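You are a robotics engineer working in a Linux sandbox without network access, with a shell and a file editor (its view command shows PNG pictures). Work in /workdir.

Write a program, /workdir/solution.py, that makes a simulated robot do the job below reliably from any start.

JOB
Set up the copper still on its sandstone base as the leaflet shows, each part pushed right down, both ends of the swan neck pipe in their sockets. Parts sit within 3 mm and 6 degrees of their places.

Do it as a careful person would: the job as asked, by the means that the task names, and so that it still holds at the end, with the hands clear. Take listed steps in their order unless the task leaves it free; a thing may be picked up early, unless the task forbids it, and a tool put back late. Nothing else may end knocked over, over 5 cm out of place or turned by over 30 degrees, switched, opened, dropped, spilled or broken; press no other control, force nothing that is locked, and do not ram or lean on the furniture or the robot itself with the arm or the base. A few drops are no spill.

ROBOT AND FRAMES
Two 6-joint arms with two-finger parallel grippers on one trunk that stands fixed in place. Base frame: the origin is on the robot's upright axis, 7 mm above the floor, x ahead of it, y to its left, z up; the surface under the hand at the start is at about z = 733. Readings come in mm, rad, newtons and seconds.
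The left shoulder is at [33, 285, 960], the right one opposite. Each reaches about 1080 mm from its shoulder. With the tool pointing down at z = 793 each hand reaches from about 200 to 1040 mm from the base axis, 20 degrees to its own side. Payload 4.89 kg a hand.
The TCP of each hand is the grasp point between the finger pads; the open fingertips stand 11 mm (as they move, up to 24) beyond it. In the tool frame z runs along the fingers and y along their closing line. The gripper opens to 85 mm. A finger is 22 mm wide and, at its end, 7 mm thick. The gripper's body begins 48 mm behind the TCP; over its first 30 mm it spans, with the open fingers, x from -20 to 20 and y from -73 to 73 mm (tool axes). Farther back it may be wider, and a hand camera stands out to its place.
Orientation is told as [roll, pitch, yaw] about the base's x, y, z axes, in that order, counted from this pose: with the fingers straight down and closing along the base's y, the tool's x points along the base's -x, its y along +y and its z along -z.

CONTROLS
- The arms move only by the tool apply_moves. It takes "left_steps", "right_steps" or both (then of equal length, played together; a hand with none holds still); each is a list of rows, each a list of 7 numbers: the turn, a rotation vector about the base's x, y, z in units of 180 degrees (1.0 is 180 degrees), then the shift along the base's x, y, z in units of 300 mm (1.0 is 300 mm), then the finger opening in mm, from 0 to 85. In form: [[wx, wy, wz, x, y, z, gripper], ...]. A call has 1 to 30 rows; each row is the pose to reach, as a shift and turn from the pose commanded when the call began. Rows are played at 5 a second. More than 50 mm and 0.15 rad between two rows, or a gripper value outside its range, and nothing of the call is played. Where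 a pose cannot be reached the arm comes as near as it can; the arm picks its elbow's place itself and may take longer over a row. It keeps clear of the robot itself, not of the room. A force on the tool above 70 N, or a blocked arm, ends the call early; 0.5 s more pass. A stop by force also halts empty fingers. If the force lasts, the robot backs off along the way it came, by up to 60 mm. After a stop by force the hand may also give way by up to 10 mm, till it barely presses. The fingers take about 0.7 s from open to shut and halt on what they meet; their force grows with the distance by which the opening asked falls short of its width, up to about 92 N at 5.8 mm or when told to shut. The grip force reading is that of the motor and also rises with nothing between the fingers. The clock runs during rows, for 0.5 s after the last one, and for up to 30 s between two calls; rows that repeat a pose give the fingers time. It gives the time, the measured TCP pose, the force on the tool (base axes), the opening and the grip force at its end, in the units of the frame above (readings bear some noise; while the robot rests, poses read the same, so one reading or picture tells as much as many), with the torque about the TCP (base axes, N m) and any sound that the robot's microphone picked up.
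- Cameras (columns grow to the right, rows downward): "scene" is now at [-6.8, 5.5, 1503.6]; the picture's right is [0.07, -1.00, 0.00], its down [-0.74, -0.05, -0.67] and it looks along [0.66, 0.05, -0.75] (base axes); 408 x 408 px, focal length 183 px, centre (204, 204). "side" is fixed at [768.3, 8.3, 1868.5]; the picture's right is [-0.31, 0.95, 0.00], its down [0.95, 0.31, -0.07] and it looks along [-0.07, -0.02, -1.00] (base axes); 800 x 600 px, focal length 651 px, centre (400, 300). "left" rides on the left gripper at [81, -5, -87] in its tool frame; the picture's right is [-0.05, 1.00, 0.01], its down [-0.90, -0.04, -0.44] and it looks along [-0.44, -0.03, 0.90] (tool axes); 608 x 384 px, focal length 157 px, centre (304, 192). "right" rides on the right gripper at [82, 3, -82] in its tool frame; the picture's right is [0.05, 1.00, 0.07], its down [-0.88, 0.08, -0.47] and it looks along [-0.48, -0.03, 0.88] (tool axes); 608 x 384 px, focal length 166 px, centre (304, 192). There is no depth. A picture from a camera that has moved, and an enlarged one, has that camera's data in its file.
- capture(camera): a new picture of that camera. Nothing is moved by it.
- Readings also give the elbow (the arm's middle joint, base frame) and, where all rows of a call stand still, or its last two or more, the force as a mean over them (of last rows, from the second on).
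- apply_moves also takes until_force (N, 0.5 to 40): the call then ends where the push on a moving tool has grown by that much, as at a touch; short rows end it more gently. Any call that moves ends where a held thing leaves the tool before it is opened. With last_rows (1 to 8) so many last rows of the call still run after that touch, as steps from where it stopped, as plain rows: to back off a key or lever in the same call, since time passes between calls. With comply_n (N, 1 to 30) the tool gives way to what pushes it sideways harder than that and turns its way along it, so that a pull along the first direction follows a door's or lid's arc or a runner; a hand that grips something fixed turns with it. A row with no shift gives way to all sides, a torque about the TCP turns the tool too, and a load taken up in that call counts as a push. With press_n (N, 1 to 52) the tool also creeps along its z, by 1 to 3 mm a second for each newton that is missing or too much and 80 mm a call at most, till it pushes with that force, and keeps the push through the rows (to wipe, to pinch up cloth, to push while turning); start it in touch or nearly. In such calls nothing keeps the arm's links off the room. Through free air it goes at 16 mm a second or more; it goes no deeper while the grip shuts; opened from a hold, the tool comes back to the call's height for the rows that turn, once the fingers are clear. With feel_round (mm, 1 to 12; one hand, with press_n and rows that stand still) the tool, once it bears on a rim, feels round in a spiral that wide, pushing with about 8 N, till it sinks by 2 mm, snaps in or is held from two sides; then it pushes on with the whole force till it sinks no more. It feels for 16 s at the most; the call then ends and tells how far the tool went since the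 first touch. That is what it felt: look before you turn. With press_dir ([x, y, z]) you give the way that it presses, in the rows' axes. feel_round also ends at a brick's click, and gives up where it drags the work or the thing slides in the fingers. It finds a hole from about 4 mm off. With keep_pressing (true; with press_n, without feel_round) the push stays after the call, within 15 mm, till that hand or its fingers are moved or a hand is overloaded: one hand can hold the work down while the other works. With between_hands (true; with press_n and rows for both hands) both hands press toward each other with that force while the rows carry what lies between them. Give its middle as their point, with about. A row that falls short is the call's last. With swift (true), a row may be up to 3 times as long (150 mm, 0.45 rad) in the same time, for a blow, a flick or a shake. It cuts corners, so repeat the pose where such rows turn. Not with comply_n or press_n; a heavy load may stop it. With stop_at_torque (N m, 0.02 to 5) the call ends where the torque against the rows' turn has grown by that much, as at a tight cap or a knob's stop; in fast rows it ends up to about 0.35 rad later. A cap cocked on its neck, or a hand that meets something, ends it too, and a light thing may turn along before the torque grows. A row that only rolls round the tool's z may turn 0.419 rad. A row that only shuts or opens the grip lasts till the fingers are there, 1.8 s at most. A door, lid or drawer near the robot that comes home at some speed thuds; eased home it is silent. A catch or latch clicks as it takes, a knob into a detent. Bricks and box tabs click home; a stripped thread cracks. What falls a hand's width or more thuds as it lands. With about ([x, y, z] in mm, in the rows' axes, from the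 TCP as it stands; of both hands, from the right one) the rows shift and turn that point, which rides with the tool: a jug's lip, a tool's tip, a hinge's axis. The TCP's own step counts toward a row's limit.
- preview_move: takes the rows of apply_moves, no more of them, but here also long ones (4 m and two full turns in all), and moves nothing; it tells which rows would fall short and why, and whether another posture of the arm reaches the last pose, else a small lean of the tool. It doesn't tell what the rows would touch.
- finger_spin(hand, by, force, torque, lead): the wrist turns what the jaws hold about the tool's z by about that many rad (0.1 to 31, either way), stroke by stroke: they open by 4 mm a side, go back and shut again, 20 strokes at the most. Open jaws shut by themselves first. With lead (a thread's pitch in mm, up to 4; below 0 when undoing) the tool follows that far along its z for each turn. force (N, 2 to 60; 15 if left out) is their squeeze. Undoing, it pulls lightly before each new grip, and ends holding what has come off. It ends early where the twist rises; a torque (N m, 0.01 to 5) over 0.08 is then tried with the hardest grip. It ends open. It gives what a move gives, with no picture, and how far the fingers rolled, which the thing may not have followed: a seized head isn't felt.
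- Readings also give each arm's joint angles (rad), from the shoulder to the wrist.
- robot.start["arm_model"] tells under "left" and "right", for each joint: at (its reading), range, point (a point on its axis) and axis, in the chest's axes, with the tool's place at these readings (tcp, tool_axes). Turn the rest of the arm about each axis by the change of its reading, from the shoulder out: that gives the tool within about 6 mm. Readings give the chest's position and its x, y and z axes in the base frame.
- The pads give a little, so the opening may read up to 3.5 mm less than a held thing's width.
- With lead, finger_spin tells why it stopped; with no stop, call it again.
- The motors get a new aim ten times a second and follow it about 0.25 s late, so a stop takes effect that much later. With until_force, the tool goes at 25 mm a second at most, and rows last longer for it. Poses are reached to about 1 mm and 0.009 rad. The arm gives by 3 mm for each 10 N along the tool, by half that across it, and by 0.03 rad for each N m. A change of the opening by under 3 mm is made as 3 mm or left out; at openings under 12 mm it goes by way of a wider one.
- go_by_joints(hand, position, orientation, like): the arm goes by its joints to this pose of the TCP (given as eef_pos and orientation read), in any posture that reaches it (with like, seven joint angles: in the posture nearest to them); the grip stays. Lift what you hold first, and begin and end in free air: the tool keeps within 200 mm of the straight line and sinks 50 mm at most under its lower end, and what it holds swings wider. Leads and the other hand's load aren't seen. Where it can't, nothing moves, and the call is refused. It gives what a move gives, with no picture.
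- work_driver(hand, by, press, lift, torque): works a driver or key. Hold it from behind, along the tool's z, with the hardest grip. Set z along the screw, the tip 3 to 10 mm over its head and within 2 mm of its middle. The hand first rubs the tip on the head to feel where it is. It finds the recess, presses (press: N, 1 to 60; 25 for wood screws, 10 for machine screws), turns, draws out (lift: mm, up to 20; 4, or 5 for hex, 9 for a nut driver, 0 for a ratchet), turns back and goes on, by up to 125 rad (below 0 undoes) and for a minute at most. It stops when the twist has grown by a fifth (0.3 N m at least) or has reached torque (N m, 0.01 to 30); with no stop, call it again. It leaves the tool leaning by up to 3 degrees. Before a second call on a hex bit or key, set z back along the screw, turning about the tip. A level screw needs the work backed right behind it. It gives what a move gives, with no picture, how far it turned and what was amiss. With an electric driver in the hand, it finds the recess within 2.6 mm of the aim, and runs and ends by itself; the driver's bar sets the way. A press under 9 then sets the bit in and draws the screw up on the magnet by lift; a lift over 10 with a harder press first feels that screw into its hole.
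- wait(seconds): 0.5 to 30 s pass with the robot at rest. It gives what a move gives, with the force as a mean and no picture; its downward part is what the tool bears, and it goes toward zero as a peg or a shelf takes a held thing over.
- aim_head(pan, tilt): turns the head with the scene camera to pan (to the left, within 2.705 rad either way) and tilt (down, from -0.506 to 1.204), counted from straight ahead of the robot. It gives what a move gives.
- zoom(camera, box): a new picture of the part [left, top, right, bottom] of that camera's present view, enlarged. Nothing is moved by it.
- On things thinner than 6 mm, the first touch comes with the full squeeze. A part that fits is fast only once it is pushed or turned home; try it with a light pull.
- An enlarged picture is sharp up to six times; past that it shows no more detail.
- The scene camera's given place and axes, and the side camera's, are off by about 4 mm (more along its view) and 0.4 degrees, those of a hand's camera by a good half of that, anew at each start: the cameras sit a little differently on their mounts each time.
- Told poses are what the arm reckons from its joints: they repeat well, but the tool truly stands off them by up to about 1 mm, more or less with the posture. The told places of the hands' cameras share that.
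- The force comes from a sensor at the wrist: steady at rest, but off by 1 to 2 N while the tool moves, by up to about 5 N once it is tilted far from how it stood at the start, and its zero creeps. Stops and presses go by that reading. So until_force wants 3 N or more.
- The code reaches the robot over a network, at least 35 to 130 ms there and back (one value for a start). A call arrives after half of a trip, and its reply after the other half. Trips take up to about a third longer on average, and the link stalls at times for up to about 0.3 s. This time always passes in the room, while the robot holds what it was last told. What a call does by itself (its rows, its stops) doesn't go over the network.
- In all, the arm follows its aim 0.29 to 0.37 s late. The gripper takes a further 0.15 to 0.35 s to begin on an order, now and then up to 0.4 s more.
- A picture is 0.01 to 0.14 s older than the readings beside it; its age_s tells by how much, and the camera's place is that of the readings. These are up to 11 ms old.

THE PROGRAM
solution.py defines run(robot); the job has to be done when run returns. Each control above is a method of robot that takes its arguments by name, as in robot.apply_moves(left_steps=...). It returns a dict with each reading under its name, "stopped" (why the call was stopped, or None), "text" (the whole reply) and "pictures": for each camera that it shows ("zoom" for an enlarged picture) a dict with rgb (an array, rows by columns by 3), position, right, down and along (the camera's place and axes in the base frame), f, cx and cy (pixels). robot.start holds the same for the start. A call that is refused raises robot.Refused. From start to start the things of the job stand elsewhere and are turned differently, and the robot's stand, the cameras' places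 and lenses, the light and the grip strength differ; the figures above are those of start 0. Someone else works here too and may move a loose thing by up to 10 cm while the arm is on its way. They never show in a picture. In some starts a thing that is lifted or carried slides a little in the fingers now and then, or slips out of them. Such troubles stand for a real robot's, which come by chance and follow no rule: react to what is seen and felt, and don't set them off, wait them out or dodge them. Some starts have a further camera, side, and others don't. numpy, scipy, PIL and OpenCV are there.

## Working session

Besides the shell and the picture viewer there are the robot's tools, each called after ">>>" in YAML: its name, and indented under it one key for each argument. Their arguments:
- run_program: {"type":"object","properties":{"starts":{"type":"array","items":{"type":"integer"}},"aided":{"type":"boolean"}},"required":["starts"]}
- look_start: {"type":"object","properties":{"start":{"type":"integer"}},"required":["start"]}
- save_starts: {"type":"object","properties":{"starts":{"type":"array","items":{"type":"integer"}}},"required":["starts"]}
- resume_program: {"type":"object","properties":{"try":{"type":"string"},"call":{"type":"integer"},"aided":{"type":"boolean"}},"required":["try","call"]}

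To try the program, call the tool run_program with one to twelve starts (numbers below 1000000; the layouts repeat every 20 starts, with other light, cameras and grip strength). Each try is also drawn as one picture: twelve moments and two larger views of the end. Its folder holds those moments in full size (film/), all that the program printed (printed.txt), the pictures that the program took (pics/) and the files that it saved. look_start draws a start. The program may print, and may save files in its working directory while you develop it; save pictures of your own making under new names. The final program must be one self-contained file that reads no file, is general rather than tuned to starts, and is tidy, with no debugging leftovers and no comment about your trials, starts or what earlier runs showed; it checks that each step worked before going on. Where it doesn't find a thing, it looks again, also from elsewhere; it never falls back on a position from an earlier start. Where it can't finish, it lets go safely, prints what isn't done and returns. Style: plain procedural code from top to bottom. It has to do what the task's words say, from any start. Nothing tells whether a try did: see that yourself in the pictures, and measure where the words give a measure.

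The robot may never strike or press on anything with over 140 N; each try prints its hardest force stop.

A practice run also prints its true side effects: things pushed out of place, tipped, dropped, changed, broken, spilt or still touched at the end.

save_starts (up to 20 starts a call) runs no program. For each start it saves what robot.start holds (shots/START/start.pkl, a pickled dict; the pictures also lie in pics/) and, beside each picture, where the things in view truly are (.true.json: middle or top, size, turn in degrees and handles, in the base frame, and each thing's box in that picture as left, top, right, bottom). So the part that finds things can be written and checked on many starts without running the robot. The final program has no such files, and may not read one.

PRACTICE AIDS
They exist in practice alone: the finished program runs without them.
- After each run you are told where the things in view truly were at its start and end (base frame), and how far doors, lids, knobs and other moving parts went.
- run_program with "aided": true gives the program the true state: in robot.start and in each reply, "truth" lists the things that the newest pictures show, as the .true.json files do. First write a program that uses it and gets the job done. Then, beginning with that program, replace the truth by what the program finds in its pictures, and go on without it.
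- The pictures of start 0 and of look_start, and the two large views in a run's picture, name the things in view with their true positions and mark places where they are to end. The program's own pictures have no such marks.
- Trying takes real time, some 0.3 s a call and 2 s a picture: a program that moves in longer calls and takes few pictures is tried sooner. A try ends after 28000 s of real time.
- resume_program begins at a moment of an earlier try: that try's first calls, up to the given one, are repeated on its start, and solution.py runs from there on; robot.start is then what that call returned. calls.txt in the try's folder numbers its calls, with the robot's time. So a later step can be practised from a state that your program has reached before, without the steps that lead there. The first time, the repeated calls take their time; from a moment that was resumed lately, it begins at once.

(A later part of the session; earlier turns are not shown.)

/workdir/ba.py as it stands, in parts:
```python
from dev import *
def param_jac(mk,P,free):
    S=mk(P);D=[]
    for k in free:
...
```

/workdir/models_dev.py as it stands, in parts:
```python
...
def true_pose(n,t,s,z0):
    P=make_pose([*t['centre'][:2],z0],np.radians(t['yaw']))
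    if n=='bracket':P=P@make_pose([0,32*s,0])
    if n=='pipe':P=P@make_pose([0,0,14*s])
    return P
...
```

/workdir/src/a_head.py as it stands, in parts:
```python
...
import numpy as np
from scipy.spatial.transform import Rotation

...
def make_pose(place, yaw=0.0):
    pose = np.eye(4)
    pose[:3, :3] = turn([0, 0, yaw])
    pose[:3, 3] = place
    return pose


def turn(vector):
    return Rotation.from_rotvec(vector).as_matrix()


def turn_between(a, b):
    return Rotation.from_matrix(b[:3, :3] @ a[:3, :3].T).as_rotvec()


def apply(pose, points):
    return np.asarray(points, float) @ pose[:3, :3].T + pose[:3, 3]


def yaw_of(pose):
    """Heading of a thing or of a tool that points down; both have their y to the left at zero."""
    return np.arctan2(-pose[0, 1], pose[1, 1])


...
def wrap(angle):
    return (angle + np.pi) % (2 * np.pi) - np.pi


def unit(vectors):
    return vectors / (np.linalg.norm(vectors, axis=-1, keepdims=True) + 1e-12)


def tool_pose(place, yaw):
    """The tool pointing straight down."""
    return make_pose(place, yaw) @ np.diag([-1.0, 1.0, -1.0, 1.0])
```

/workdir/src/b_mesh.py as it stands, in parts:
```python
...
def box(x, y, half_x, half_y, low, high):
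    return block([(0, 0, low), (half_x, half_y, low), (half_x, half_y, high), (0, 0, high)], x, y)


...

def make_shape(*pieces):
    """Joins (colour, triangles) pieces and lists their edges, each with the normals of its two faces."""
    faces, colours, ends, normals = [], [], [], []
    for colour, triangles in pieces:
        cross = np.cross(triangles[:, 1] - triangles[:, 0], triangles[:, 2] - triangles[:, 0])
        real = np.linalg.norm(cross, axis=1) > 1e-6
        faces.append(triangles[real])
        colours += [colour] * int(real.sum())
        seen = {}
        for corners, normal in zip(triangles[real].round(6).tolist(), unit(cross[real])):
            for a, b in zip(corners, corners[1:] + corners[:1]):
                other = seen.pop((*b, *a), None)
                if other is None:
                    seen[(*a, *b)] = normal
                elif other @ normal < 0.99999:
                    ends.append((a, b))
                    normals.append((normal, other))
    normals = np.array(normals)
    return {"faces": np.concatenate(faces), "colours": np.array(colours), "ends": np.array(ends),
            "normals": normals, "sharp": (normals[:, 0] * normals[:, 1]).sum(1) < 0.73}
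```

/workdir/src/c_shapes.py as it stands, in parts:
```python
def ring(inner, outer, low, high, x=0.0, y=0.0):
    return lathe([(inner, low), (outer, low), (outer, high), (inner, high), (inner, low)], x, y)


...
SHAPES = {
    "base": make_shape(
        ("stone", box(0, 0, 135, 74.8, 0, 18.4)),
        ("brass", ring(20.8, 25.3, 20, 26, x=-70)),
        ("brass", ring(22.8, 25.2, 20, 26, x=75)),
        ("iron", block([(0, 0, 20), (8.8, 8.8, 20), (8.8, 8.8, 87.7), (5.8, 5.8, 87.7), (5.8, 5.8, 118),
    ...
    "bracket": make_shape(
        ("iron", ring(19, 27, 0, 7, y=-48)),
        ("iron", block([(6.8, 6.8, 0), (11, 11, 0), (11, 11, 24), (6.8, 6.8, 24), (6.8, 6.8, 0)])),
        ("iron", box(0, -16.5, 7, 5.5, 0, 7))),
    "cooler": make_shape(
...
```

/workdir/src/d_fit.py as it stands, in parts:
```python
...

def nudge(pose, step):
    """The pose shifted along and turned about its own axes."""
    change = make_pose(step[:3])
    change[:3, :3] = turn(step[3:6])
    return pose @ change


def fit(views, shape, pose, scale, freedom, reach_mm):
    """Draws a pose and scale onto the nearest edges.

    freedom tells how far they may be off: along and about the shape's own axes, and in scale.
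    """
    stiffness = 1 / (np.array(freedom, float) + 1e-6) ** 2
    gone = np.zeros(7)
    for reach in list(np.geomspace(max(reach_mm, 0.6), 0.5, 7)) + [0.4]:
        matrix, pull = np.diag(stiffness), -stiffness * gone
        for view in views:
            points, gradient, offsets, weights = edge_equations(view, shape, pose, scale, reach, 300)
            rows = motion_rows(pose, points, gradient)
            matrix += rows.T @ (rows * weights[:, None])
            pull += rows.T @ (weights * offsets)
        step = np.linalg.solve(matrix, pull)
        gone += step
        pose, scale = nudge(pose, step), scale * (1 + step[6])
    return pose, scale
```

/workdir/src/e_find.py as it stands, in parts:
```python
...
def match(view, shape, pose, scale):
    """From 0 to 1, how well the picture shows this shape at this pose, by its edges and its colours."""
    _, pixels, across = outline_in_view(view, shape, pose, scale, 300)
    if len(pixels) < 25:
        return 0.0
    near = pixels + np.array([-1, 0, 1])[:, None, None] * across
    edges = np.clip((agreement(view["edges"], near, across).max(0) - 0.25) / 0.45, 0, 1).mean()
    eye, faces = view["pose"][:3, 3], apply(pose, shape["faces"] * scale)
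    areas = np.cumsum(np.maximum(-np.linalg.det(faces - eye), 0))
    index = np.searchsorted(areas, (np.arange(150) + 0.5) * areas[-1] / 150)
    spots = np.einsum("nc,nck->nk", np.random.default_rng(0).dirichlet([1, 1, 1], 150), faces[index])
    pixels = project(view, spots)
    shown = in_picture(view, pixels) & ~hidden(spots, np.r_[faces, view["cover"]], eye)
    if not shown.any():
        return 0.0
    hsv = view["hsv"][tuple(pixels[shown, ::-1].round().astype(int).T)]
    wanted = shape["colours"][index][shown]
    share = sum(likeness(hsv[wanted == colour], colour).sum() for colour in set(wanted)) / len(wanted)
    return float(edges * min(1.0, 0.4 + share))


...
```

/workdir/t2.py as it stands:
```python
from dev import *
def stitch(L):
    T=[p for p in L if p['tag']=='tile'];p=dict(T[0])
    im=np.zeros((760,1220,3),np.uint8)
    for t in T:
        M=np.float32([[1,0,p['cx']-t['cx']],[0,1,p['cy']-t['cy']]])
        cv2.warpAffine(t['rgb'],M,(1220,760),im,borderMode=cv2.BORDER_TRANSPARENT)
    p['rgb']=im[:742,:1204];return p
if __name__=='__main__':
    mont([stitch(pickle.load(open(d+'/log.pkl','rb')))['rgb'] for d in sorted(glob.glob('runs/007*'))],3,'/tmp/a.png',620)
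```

View /tmp/a.png

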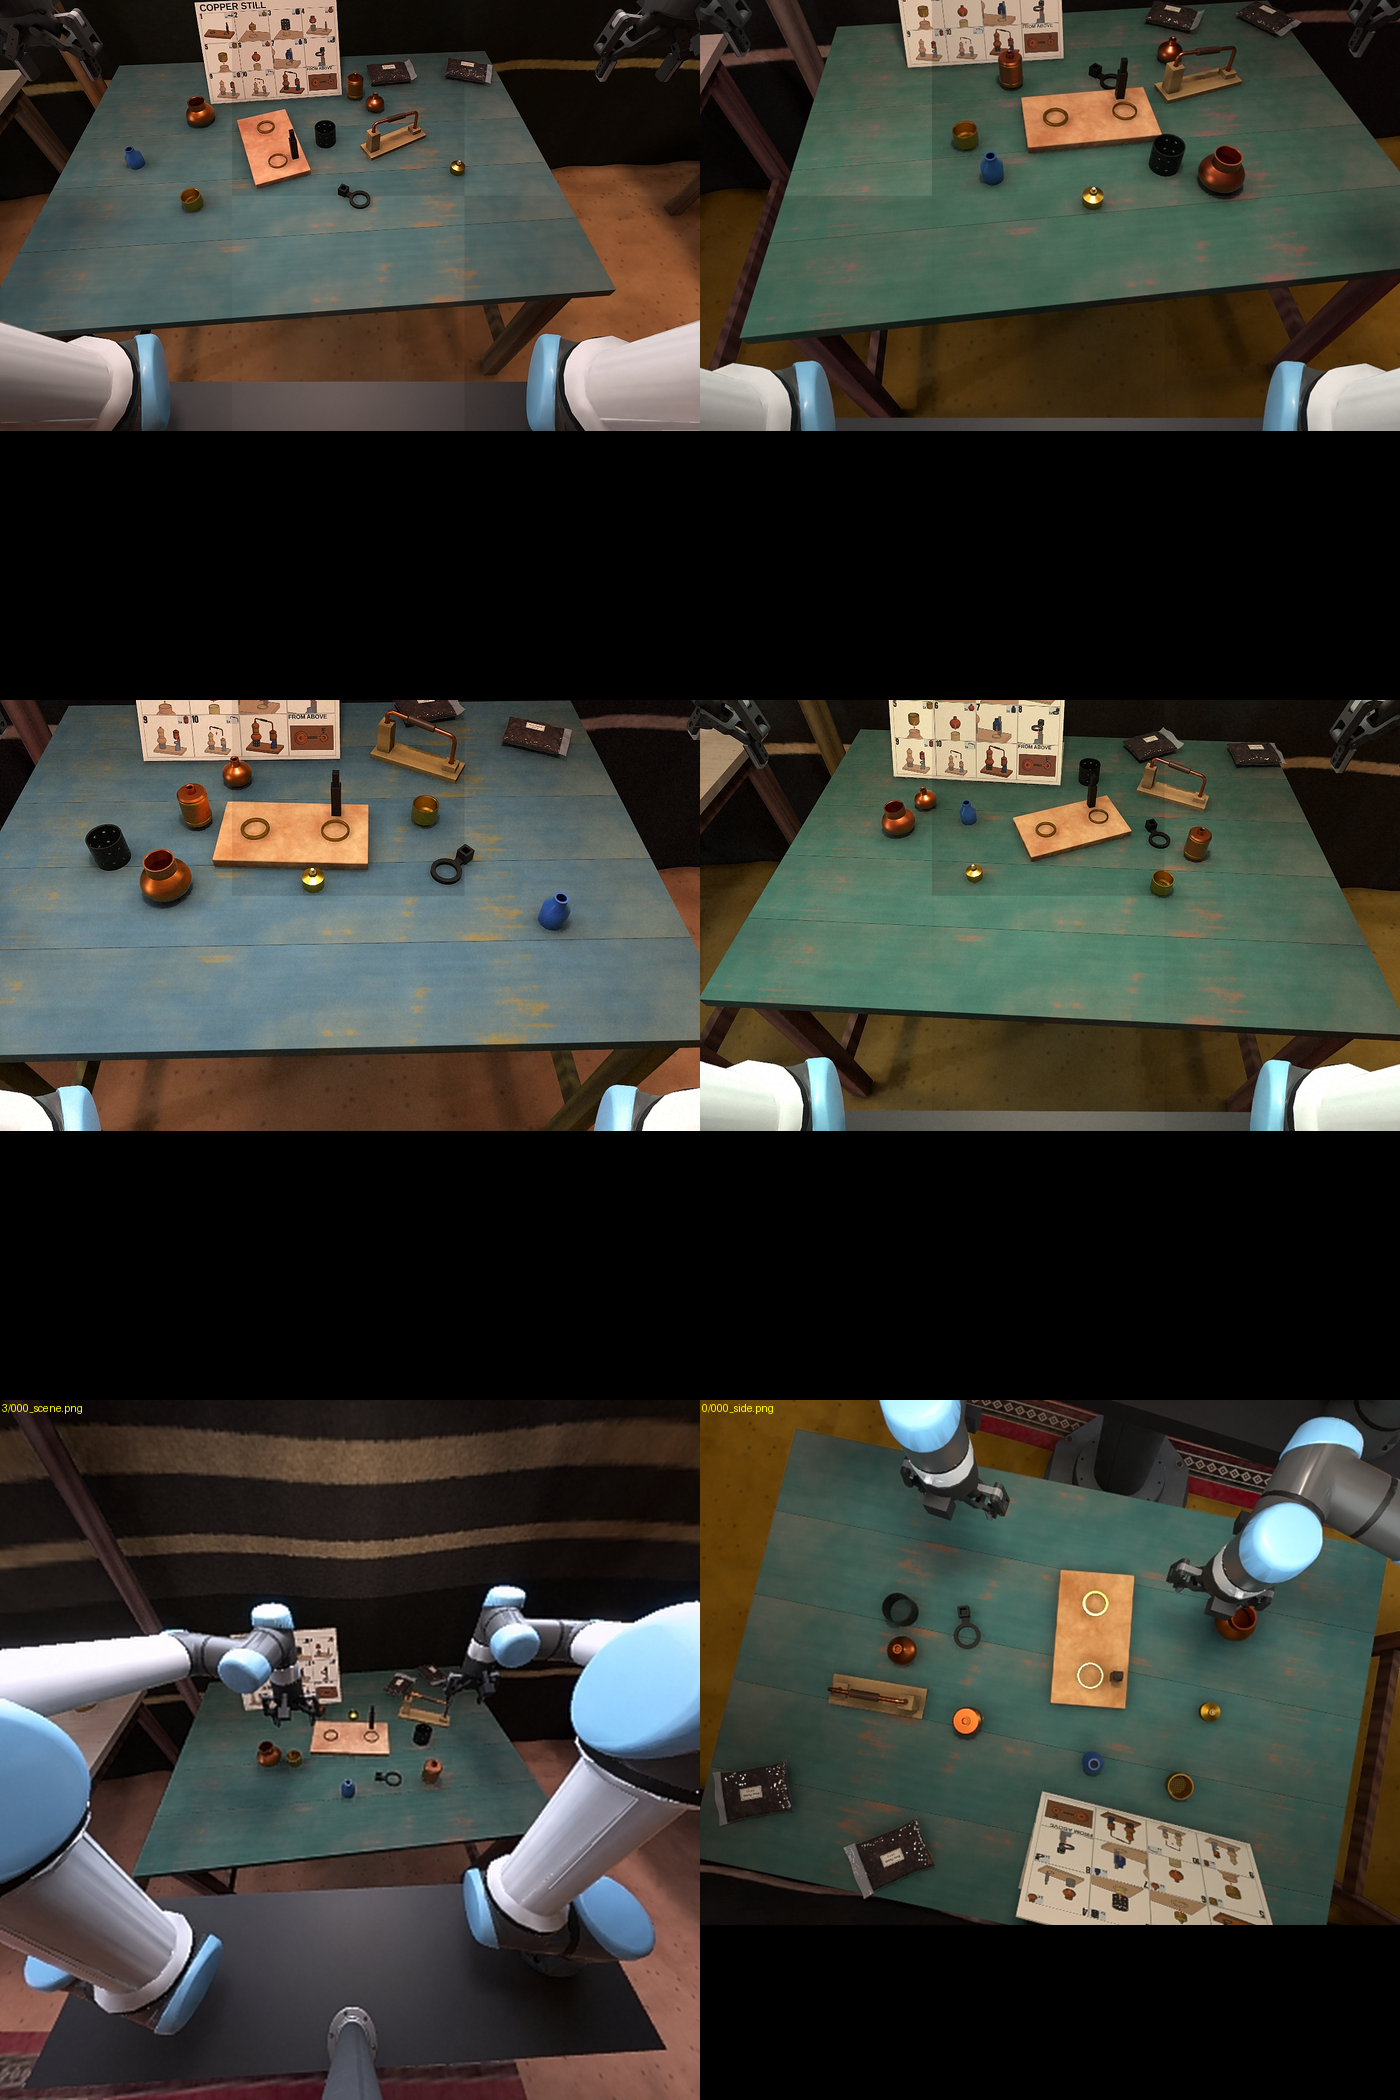

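```bash
cd /workdir && cat > truths.py <<'E'
import json,glob,numpy as np
def short(t):
    n=t['name']
    return n.split()[-1] if 'drum' not in n else n.split()[1]
def truth(k):
    T={};bags={}
    for f in glob.glob(f'shots/{k}/pics/*.true.json'):
        for t in json.load(open(f))['things']:
            if 'bag' in t['name']: bags[tuple(t['centre'])]=t
            else: T[short(t)]=t
    return T,list(bags.values())
if __name__=='__main__':
  for k in range(20):
    T,B=truth(k);out=[]
    for b in B+[T['leaflet']]:
        a=np.radians(b['yaw']);R=np.array([[np.cos(a),np.sin(a)],[-np.sin(a),np.cos(a)]])
        g=[(round(np.linalg.norm(np.maximum(abs(R@(np.array(t['centre'][:2])-b['centre'][:2]))-np.array(b['size'][:2])/2,0))-t['size'][0]/2),n) for n,t in T.items() if n not in('leaflet','base','holder','pipe')]
        out.append((b['name'][:3],min(g)))
    print(k,len(T),out,T['leaflet']['size'],T['leaflet']['yaw'])
E
python3 truths.py; grep -h stopped runs/00[46]*/printed.txt | cut -c1-260 | tail -8; sed -n '/bracket/,/cooler/p' runs/006_start1/printed.txt | cut -c1-150
```

```text
move left 218.5 [652.1 -70.5 787.6] err [-0.1 -0.9 10.6] [-0.004  0.004  0.002] F [-0.4, 0.2, 1.4] w 38.7 63.1 stopped in row 8 (left hand): the force on the tool changed by as much as was asked; the commanded pose now lies on the row's line, as far along as t
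{'stopped in row 8 (left hand)': "the force on the tool changed by as much as was asked; the commanded pose now lies on the row's line, as far along as the tool got"} above seat 2.6
move right 263.8 [695.9 -59.5 846.5] err [ 1.2 -0.4 35.1] [-0.006 -0.006  0.001] F [0.0, 0.1, -3.4] w 20.7 64.8 stopped in row 6 (right hand): the force on the tool changed by as much as was asked; the commanded pose now lies on the row's line, as far along as
{'stopped in row 6 (right hand)': "the force on the tool changed by as much as was asked; the commanded pose now lies on the row's line, as far along as the tool got"} above seat 27.1
move right 297.5 [652.1 -70.5 879.2] err [0.3 0.1 7.1] [0.002 0.    0.002] F [-0.4, 0.0, 1.1] w 48.9 63.2 stopped in row 9 (right hand): the force on the tool changed by as much as was asked; the commanded pose now lies on the row's line, as far along as the t
{'stopped in row 9 (right hand)': "the force on the tool changed by as much as was asked; the commanded pose now lies on the row's line, as far along as the tool got"} above seat -0.9
move right 336.1 [635.6  -4.3 974.5] err [0.1 0.7 7.3] [ 0.002  0.    -0.   ] F [0.1, 0.0, 0.6] w 14.7 64.3 stopped in row 9 (right hand): the force on the tool changed by as much as was asked; the commanded pose now lies on the row's line, as far along as the
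{'stopped in row 9 (right hand)': "the force on the tool changed by as much as was asked; the commanded pose now lies on the row's line, as far along as the tool got"} above seat -0.7
===== bracket right
move right 244.9 [ 529.9 -247.4  771.8] err [ 0.4  0.1 -0.1] [ 0.002 -0.001  0.002] F [0.5, -0.1, 0.3] w 85.2 0.1 None
move right 245.9 [ 529.9 -247.4  771.8] err [0.4 0.1 0. ] [ 0.002 -0.002 -0.007] F [0.1, 0.1, 0.3] w 85.2 0.1 None
move right 247.9 [ 530.3 -247.3  771.8] err [-0.1  0.   0. ] [0. 0. 0.] F [0.4, 0.1, 0.0] w 20.7 64.4 None
move right 261.1 [695.9 -59.5 890.5] err [-0.8 -1.  -0.4] [-0.005 -0.001  0.003] F [0.2, -0.2, -2.8] w 20.7 65.1 None
move right 262.0 [695.9 -59.5 890.5] err [0.2 0.2 0.2] [-0.005 -0.001  0.003] F [0.1, -0.2, -2.9] w 20.7 64.8 None
move right 263.8 [695.9 -59.5 846.5] err [ 1.2 -0.4 35.1] [-0.006 -0.006  0.001] F [0.0, 0.1, -3.4] w 20.7 64.8 stopped in row 6 (right hand): the for
{'stopped in row 6 (right hand)': "the force on the tool changed by as much as was asked; the commanded pose now lies on the row's line, as far along 
move right 265.1 [697.1 -59.9 878.6] err [-0.3  0.   0.3] [ 0.006  0.007 -0.002] F [2.0, -2.6, -2.5] w 20.7 64.6 None
{} above seat 24.4 [-0.02, -0.16, -0.01]
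move right 266.5 [696.8 -59.9 875.9] err [ 0.2  0.4 -0.3] [-0.     0.002 -0.   ] F [1.0, -2.9, -2.8] w 20.7 64.8 None
{} above seat 21.1 [-0.04, -0.05, 0.01]
move right 267.8 [697.  -59.5 872.6] err [-0.2  0.   0.6] [ 0.002 -0.001 -0.   ] F [2.5, -0.8, -2.1] w 20.7 64.6 None
{} above seat 18.7 [0.03, -0.13, -0.01]
move right 269.1 [696.8 -59.5 870.2] err [-0.1  0.  -0.9] [-0.     0.002  0.001] F [0.2, -0.1, -2.4] w 20.7 64.6 None
{} above seat 14.8 [-0.03, -0.05, 0.02]
move right 270.4 [696.7 -59.5 868.6] err [0.1 0.  0.9] [0. 0. 0.] F [0.0, 0.2, -2.4] w 20.7 65.1 None
{} above seat 15.0
move right 271.9 [696.8 -59.5 869.5] err [0. 0. 0.] [0. 0. 0.] F [-0.3, 0.3, -0.2] w 41.1 0.1 None
===== cooler rightTraceback (most recent call last):
  File "/workdir/truths.py", line 15, in <module>
    for b in B+[T['leaflet']]:
                ~^^^^^^^^^^^
KeyError: 'leaflet'
```

```bash
cd /workdir && cat > truths.py <<'E'
import json,glob,numpy as np
def short(t):
    n=t['name']
    return n.split()[-1] if 'drum' not in n else n.split()[1]
def truth(k):
    T={};bags={}
    for f in glob.glob(f'shots/{k}/pics/*.true.json'):
        for t in json.load(open(f))['things']:
            if 'bag' in t['name']: bags[tuple(t['centre'])]=t
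            else: T[short(t)]=t
    return T,list(bags.values())
if __name__=='__main__':
  for k in range(20):
    T,B=truth(k);out=[]
    for b in B+[T[n] for n in T if n=='leaflet']:
        a=np.radians(b['yaw']);R=np.array([[np.cos(a),np.sin(a)],[-np.sin(a),np.cos(a)]])
        g=[(round(np.linalg.norm(np.maximum(abs(R@(np.array(t['centre'][:2])-b['centre'][:2]))-np.array(b['size'][:2])/2,0))-t['size'][0]/2),n) for n,t in T.items() if n not in('leaflet','base','holder','pipe')]
        out.append((b['name'][:3],min(g)))
    print(k,len(T),out,[T['leaflet'][x] for x in('centre','size','yaw')] if 'leaflet' in T else '')
E
python3 truths.py; python3 -c "
import json,glob
for f in sorted(glob.glob('runs/00[57]*/truth.json')):
    T=json.load(open(f));print(f[9:-11],len(T),[T['leaflet'][x] for x in('centre','size','yaw')] if 'leaflet' in T else '',T['base']['centre'],T['pot']['centre'])
"
```

```text
0 10 [] 
1 11 [] 
2 12 [('lea', (54, 'stove'))] [[980.0, 283.0, 867.0], [425.0, 195.0, 269.0], -85.0]
3 11 [] 
4 11 [] 
5 11 [] 
6 11 [] 
7 10 [] 
8 11 [] 
9 12 [('lea', (48, 'column'))] [[1008.0, 280.0, 887.0], [452.0, 207.0, 285.0], -97.0]
10 11 [('lea', (53, 'burner'))] [[950.0, 262.0, 887.0], [435.0, 200.0, 275.0], -81.0]
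11 12 [('lea', (71, 'dome'))] [[962.0, 147.0, 874.0], [413.0, 189.0, 261.0], -88.0]
12 10 [] 
13 12 [('lea', (80, 'stove'))] [[1059.0, 175.0, 881.0], [444.0, 204.0, 281.0], -92.0]
14 10 [] 
15 12 [('lea', (100, 'flask'))] [[999.0, 225.0, 887.0], [441.0, 202.0, 279.0], -91.0]
16 11 [('bag', (157, 'cooler'))] 
17 12 [('lea', (126, 'stove'))] [[933.0, 241.0, 863.0], [414.0, 190.0, 262.0], -89.0]
18 11 [('lea', (92, 'column'))] [[903.0, 212.0, 873.0], [408.0, 187.0, 258.0], -96.0]
19 10 [] 
start0 10  [615.0, 51.0, 791.0] [496.0, 308.0, 769.0]
start10 11 [[950.0, 262.0, 887.0], [435.0, 200.0, 275.0], -81.0] [701.0, 122.0, 805.0] [689.0, -158.0, 784.0]
start2 12 [[980.0, 283.0, 867.0], [425.0, 195.0, 269.0], -85.0] [663.0, 31.0, 796.0] [613.0, 486.0, 772.0]
start1 11  [635.0, -2.0, 800.0] [570.0, 414.0, 779.0]
start24 11  [674.0, 2.0, 793.0] [535.0, 289.0, 772.0]
start25 11  [718.0, -103.0, 800.0] [688.0, -455.0, 779.0]
start26 11  [784.0, -88.0, 812.0] [610.0, -339.0, 789.0]
start27 11  [727.0, 101.0, 800.0] [602.0, 315.0, 777.0]
start28 11  [605.0, -94.0, 792.0] [549.0, 95.0, 769.0]
start29 10  [589.0, 243.0, 803.0] [642.0, -42.0, 781.0]
start32 10  [793.0, -54.0, 800.0] [792.0, 359.0, 779.0]
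start34 11  [745.0, 204.0, 793.0] [857.0, 418.0, 773.0]
start36 11  [527.0, 56.0, 805.0] [446.0, 481.0, 782.0]
start37 12 [[933.0, 241.0, 863.0], [414.0, 190.0, 262.0], -89.0] [678.0, 109.0, 794.0] [632.0, 356.0, 771.0]
start39 11  [668.0, -19.0, 806.0] [819.0, 193.0, 783.0]
```

```bash
cd /workdir && cat t4.py; python3 - <<'E'
import pickle
L=pickle.load(open('runs/007_start34/log.pkl','rb'))
for p in L[:9]: print(p['tag'],p['f'],p['cx'],p['cy'],p['rgb'].shape,p['position'],p['along'])
S=pickle.load(open('shots/0/start.pkl','rb'));print([k for k in S]);print(S['arm_model']['left'])
E
sed -n 1,12p runs/007_start34/calls.txt | cut -c1-200
```

```text
from models_dev import *
from t2 import stitch
np.set_printoptions(precision=2,suppress=True,linewidth=160)
A={}
def add(v,T,kind):
    s=T['base']['size'][0]/270;z0=T['base']['foot_top_z'][0];T['holder']=T['pipe']
    hsv=cv2.cvtColor(cv2.GaussianBlur(v['rgb'].astype(np.float32),(0,0),1),cv2.COLOR_RGB2HSV)
    tab=(hsv[...,0]>120)&(hsv[...,0]<225)&(hsv[...,1]>.15)&(hsv[...,2]>35);tv=np.median(hsv[tab],0)
    hsv[...,2]/=tv[2];A.setdefault((kind,'table',''),[]).append(hsv[tab][::500]);A.setdefault((kind,'tablemed',''),[]).append(tv[None])
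    for n in SHAPES:
        if n not in T or (kind=='hand' and not v['tag'].startswith(n.replace('holder','pipe'))):continue
        P=true_pose(n,T[n],s,z0);F=apply(P,SHAPES[n]['faces']*(s if n!='leaflet' else 1));c=SHAPES[n]['colours']
        for col in set(c):
            m=np.zeros(hsv.shape[:2],np.uint8)
            for f in project(v,F[c==col]):cv2.fillConvexPoly(m,f.round().astype(np.int32),1)
            m=cv2.erode(m,np.ones((11,11)))>0
            if m.sum()>5 and not(n=='base' and col!='stone'):x=hsv[m];A.setdefault((kind,n,col),[]).append(x[np.random.randint(len(x),size=200)])
for d in sorted(glob.glob('runs/005*')+glob.glob('runs/007*')):
    L=pickle.load(open(d+'/log.pkl','rb'));T=json.load(open(d+'/truth.json'));add(view_of(stitch(L)),T,'scene')
    for p in L[7::4]:add(view_of(p),T,'hand')
for d,c in [('runs/004_start0','runs/005_start0'),('runs/006_start1','runs/007_start1')]:
    for p in pickle.load(open(d+'/log.pkl','rb')):
        if p['tag'].endswith(('above','_at')):add(view_of(p),json.load(open(c+'/truth.json')),'hand')
for k in sorted(A):
    x=np.concatenate(A[k]);x[:,0]=(x[:,0]+60)%360-60;print(*k,*[np.percentile(x[:,i],[5,25,50,75,95]).round(0 if i==0 else 2) for i in range(3)])
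whole 153.2 204.0 204.0 (408, 408, 3) [-6.9000e+00  2.0000e-01  1.5031e+03] [ 0.6611  0.0013 -0.7503]
tile 686.9 600.8 286.9 (408, 408, 3) [-6.9000e+00  2.0000e-01  1.5031e+03] [ 0.6611  0.0013 -0.7503]
tile 686.9 201.8 286.9 (408, 408, 3) [-6.9000e+00  2.0000e-01  1.5031e+03] [ 0.6611  0.0013 -0.7503]
tile 686.9 -197.3 286.9 (408, 408, 3) [-6.9000e+00  2.0000e-01  1.5031e+03] [ 0.6611  0.0013 -0.7503]
tile 686.9 600.8 -49.3 (408, 408, 3) [-6.9000e+00  2.0000e-01  1.5031e+03] [ 0.6611  0.0013 -0.7503]
tile 686.9 201.8 -49.3 (408, 408, 3) [-6.9000e+00  2.0000e-01  1.5031e+03] [ 0.6611  0.0013 -0.7503]
tile 686.9 -197.3 -49.3 (408, 408, 3) [-6.9000e+00  2.0000e-01  1.5031e+03] [ 0.6611  0.0013 -0.7503]
base 300.0 310.5 286.2 (384, 608, 3) [ 710.5  224.4 1025.7] [ 0.3966 -0.1801 -0.9001]
base 299.4 309.5 284.1 (384, 608, 3) [ 719.3  172.7 1024.3] [ 0.2441  0.3577 -0.9013]
['stopped', 'text', 'time_s', 'left_eef_pos', 'left_orientation', 'left_force', 'left_moment', 'left_width', 'left_gripper_force', 'left_joint angles', 'left_elbow', 'right_eef_pos', 'right_orientation', 'right_force', 'right_moment', 'right_width', 'right_gripper_force', 'right_joint angles', 'right_elbow', 'chest position', 'chest axes', 'head pan, tilt', 'pictures', 'arm_model']
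{'at': [0.19548, 0.08988, 0.0, 1.8579, 1.94622, 1.57097, 0.19635], 'range': [[-2.96706, 2.96706], [-1.65806, 1.95477], [0.0, 0.0], [0.03491, 2.86234], [-1.15192, 4.76475], [-2.96706, 2.96706], [-3.05433, 3.05433]], 'point': [[60.0, 420.0, 0.0], [33.2, 284.6, 0.0], [33.2, 284.6, 0.0], [96.1, 405.7, 423.3], [453.6, 334.9, 279.0], [428.9, 210.3, 279.0], [526.9, 191.0, 178.8]], 'axis': [[0.0, 0.0, -1.0], [0.1943, 0.9809, 0.0], [0.0, 0.0, 0.0], [0.1943, 0.9809, 0.0], [-0.1943, -0.9809, 0.0], [0.9809, -0.1943, -0.0017], [0.0016, -0.0006, 1.0]], 'slides': [False, False, False, False, False, False, False], 'tcp': [526.6, 191.0, 36.7], 'tool_axes': [[-1.0, -0.0009, 0.0016], [-0.0009, 1.0, 0.0006], [-0.0016, 0.0006, -1.0]]}
1 1.3 s apply_moves
2 3.5 s apply_moves
3 4.6 s aim_head
4 4.7 s capture
5 4.7 s zoom
6 4.8 s zoom
7 4.8 s zoom
8 4.9 s zoom
9 5.0 s zoom
10 5.0 s zoom
11 8.5 s apply_moves
12 8.6 s zoom
```

```bash
cd /workdir && python3 - <<'E'
import re
def sub(f,a,b):
    s=open(f).read();assert a in s,(f,a);open(f,'w').write(s.replace(a,b))
sub('src/a_head.py','from scipy.spatial.transform','from scipy.spatial import cKDTree\nfrom scipy.spatial.transform')
sub('src/a_head.py','''def tool_pose(''','''def nudge(pose, shift=(0, 0, 0), about=(0, 0, 0)):
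    """The pose shifted along and turned about its own axes."""
    change = make_pose(shift)
    change[:3, :3] = turn(about)
    return pose @ change


def raised(pose, height):
    return make_pose([0, 0, height]) @ pose


def distance(a, b):
    return np.linalg.norm(a[:3, 3] - b[:3, 3])


def tool_pose(''')
sub('src/d_fit.py','''def nudge(pose, step):
    """The pose shifted along and turned about its own axes."""
    change = make_pose(step[:3])
    change[:3, :3] = turn(step[3:6])
    return pose @ change


''','')
sub('src/d_fit.py','nudge(pose, step),','nudge(pose, step[:3], step[3:6]),')
sub('src/b_mesh.py','''def make_shape(''','''def scatter(faces, weights, count):
    """Points spread over the triangles by their weights, and the triangle of each."""
    total = np.cumsum(weights)
    index = np.searchsorted(total, (np.arange(count) + 0.5) * total[-1] / count)
    return np.einsum("nc,nck->nk", np.random.default_rng(0).dirichlet([1, 1, 1], count), faces[index]), index


def make_shape(''')
sub('src/b_mesh.py','''    normals = np.array(normals)
    return {"faces": np.concatenate(faces), "colours": np.array(colours), "ends": np.array(ends),
            "normals": normals, "sharp": (normals[:, 0] * normals[:, 1]).sum(1) < 0.73}
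''','''    faces, normals = np.concatenate(faces), np.array(normals)
    areas = np.linalg.norm(np.cross(faces[:, 1] - faces[:, 0], faces[:, 2] - faces[:, 0]), axis=1) / 2
    return {"faces": faces, "colours": np.array(colours), "ends": np.array(ends), "normals": normals,
            "sharp": (normals[:, 0] * normals[:, 1]).sum(1) < 0.73,
            "spots": scatter(faces, areas, int(min(areas.sum() / 14, 5000)))[0]}
''')
sub('src/e_find.py','''    areas = np.cumsum(np.maximum(-np.linalg.det(faces - eye), 0))
    index = np.searchsorted(areas, (np.arange(150) + 0.5) * areas[-1] / 150)
    spots = np.einsum("nc,nck->nk", np.random.default_rng(0).dirichlet([1, 1, 1], 150), faces[index])
''','''    spots, index = scatter(faces, np.maximum(-np.linalg.det(faces - eye), 0), 150)
''')
sub('src/c_shapes.py','ring(19, 27, 0, 7, y=-48)','ring(19, 27, 0, 7, x=-48)')
sub('src/c_shapes.py','box(0, -16.5, 7, 5.5, 0, 7)','box(-16.5, 0, 5.5, 7, 0, 7)')
sub('models_dev.py',"P=P@make_pose([0,32*s,0])","P=P@make_pose([0,32*s,0],np.pi/2)")
sub('ba.py','from dev import *','from dev import *\n_n=nudge\ndef nudge(P,d):return _n(P,d[:3],d[3:6])')
E
cat >> src/c_shapes.py <<'E'

# The parts in the leaflet's order. Each has the mouths that take it (a thing, and x and y on that thing), its
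# height over the table and its yaw against the base once it is in, how deep it goes in, how high over its foot
# the fingertips end, and its width there. The fingers close along its y.
PARTS = {
    "burner": {"mouths": [("base", -70, 0)], "height": 20, "yaw": None, "depth": 6, "tips": 10, "width": 38},
    "stove": {"mouths": [("base", -70, 0)], "height": 20, "yaw": None, "depth": 24, "tips": 29, "width": 60},
    "pot": {"mouths": [("stove", 0, 0)], "height": 70, "yaw": None, "depth": 6, "tips": 55, "width": 49},
    "column": {"mouths": [("pot", 0, 0)], "height": 135, "yaw": None, "depth": 9, "tips": 15, "width": 49},
    "dome": {"mouths": [("column", 0, 0)], "height": 166, "yaw": None, "depth": 9, "tips": 8, "width": 58},
    "flask": {"mouths": [("base", 75, 0)], "height": 20, "yaw": None, "depth": 6, "tips": 14, "width": 42},
    "bracket": {"mouths": [("base", 75, 48)], "height": 88, "yaw": np.pi / 2, "depth": 30, "tips": 4, "width": 22},
    "cooler": {"mouths": [("bracket", -48, 0)], "height": 85, "yaw": None, "depth": 10, "tips": 43, "width": 52},
    "pipe": {"mouths": [("dome", 0, 0), ("cooler", 0, 0)], "height": 160, "yaw": 0.0, "depth": 12, "tips": 67,
             "width": 16},
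}
E
cat > src/f_room.py <<'E'


# ---------------------------------------------------------------- reach and room

def finger_reach(opening):
    """How far the fingertips stand beyond the TCP."""
    return 24.5 - 13.5 * (max(opening, 0) / 85) ** 2.4


def shoulder_of(hand):
    return np.array([60.0, 420.0 * hand["side"], 960.0])


def posture(hand, tool):
    """At a tool pose: how far the arm is stretched, its wrist's roll, and balls (x, y, z, radius) along its links."""
    shoulder, flange = shoulder_of(hand), apply(tool, [0, 0, -242])
    x, y, _ = flange - shoulder
    heading = np.arctan2(y, x) + hand["side"] * np.arcsin(134 / max(np.hypot(x, y), 134))
    left = np.array([-np.sin(heading), np.cos(heading), 0.0])
    outward, link = hand["side"] * left, unit(np.cross(tool[:3, 2], left))
    wrist = flange - 100 * link + 127 * outward
    stretch, way = np.linalg.norm(wrist - shoulder), unit(wrist - shoulder)
    along = min((425 ** 2 - 392 ** 2 + stretch ** 2) / (2 * stretch), 425)
    elbow = shoulder + along * way + np.sqrt(425 ** 2 - along ** 2) * np.cross(way, left)
    links = [(shoulder - 138 * outward, elbow - 138 * outward, 62, 7), (elbow, wrist, 50, 9),
             (wrist + 30 * outward, wrist - 127 * outward, 45, 5), (flange - 130 * link, flange, 43, 5)]
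    balls = np.concatenate([np.linspace([*a, radius], [*b, radius], count) for a, b, radius, count in links])
    return stretch, np.arctan2(-link @ tool[:3, 1], -link @ tool[:3, 0]), balls


def strain(hand, tool):
    """Zero where the arm is at ease at a tool pose, growing toward its limits, and infinite past them."""
    stretch, roll, _ = posture(hand, tool)
    if not 190 < stretch < 808 or abs(roll) > 2.93:
        return np.inf
    return (max(stretch - 750, 280 - stretch, 0) / 45) ** 2 + (max(abs(roll) - 2.3, 0) / 0.6) ** 2


def robot_balls(hand, tool, opening):
    """Balls that fill the fingers, the gripper, its camera and the arm."""
    tip, pad, knuckle = finger_reach(opening), opening / 2, 19 + 0.42 * opening
    finger = np.array([(x, pad + 4, tip - z, 4.5) for x in (-7, 0, 7) for z in (4.5, 13, 22)]
                      + [(0, pad + 7, tip - 33, 11), (0, pad + 12, tip - 47, 16), (0, knuckle, -58, 20),
                         (0, knuckle, -80, 21), (0, 14, -70, 22)])
    body = [(0, 0, -110, 45), (0, 0, -150, 45), (0, 0, -195, 45), (86, 0, -98, 33), (58, 0, -120, 28)]
    balls = np.r_[finger, finger * [1, -1, 1, 1], body]
    return np.r_[np.c_[apply(tool, balls[:, :3]), balls[:, 3]], posture(hand, tool)[2]]


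def spots_of(job, name):
    pose, scale = job["things"][name]
    return apply(pose, SHAPES[name]["spots"] * scale)


def obstacles(job, without):
    return cKDTree(np.concatenate([np.zeros((1, 3))] + [spots_of(job, n) for n in job["things"] if n != without]))


def gaps(job, room, balls):
    """The room between each ball and the nearest obstacle or the table."""
    nearest = room.query(balls[:, :3], distance_upper_bound=140)[0]
    return np.minimum(nearest, balls[:, 2] - job["table"]) - balls[:, 3]


def crowding(job, room, hand, tool, opening):
    """Near zero where the arm can come straight down to a tool pose with room to spare, infinite where it can't."""
    balls = robot_balls(hand, tool, opening)
    free = np.min([gaps(job, room, balls + [0, 0, height, 0]) for height in (0, 25, 60)], axis=0)
    if (free < 0.15 * balls[:, 3]).any():
        return np.inf
    return (np.exp(-free / (3 + 0.3 * balls[:, 3])) * np.minimum(balls[:, 3] / 5, 4)).sum()


def clear_height(job, room, hand, tool):
    """The lowest height of the TCP, from that of the tool pose up, at which the arm and its load are well clear."""
    balls = robot_balls(hand, tool, max(hand["width"], hand["opening"]))
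    if hand["holds"]:
        load = apply(tool @ hand["load"], SHAPES[hand["holds"]]["spots"][::10] * job["scale"])
        balls = np.r_[balls, np.c_[load, np.full(len(load), 3)]]
    for lift in range(300, -1, -15):
        if gaps(job, room, balls + [0, 0, lift, 0]).min() < 26:
            return tool[2, 3] + lift + 15
    return tool[2, 3]


def line(start, goal, step=45, spin=0.0, timing=1.0):
    """Poses that lead straight from start to goal. Of the turn, spin is made about the upright; timing delays it."""
    rest = turn_between(start, make_pose([0, 0, 0], -spin) @ goal)
    fine = np.linspace(0, 1, 400)
    gone, turned = (fine, fine ** timing) if timing >= 1 else (fine ** (1 / timing), fine)
    rows = np.cumsum(np.maximum(np.diff(gone, prepend=0) * (distance(start, goal) + 1e-6) / step,
                                np.diff(turned, prepend=0) * (abs(spin) + np.linalg.norm(rest)) / 0.14))
    poses = []
    for mark in np.linspace(0, rows[-1], int(np.ceil(rows[-1])) + 1)[1:]:
        share = np.interp(mark, rows, turned)
        pose = make_pose(start[:3, 3] + np.interp(mark, rows, gone) * (goal - start)[:3, 3], share * spin)
        pose[:3, :3] = pose[:3, :3] @ turn(share * rest) @ start[:3, :3]
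        poses.append(pose)
    return poses


def route(job, hand, goal):
    """Poses that lead to goal over whatever stands between, turning the way round that the wrist allows."""
    start = hand["aim"]
    spin = wrap(yaw_of(goal) - yaw_of(start))
    spin += 2 * np.pi * round((posture(hand, goal)[1] - posture(hand, start)[1] - spin) / (2 * np.pi))
    ways = [[start] + line(start, goal, 45, spin, timing) for timing in (1, 4, 0.25)]
    way = min(ways, key=lambda poses: max(790, *(posture(hand, pose)[0] for pose in poses)))
    room = obstacles(job, hand["holds"])
    heights = np.array([clear_height(job, room, hand, pose) for pose in way])
    heights = np.max([heights, np.r_[heights[1:], 0], np.r_[0, heights[:-1]]], axis=0)
    heights = np.minimum(np.maximum.accumulate(heights), np.maximum.accumulate(heights[::-1])[::-1])
    corners = [start] + [raised(pose, height - pose[2, 3]) for pose, height in zip(way, heights)] + [goal]
    return [pose for a, b in zip(corners, corners[1:]) if not np.allclose(a, b) for pose in line(a, b, 49)] or [goal]
E
python3 - <<'E'
import re
s=open('/workdir/src/f_room.py').read()
E
```

```text
(no output)
```

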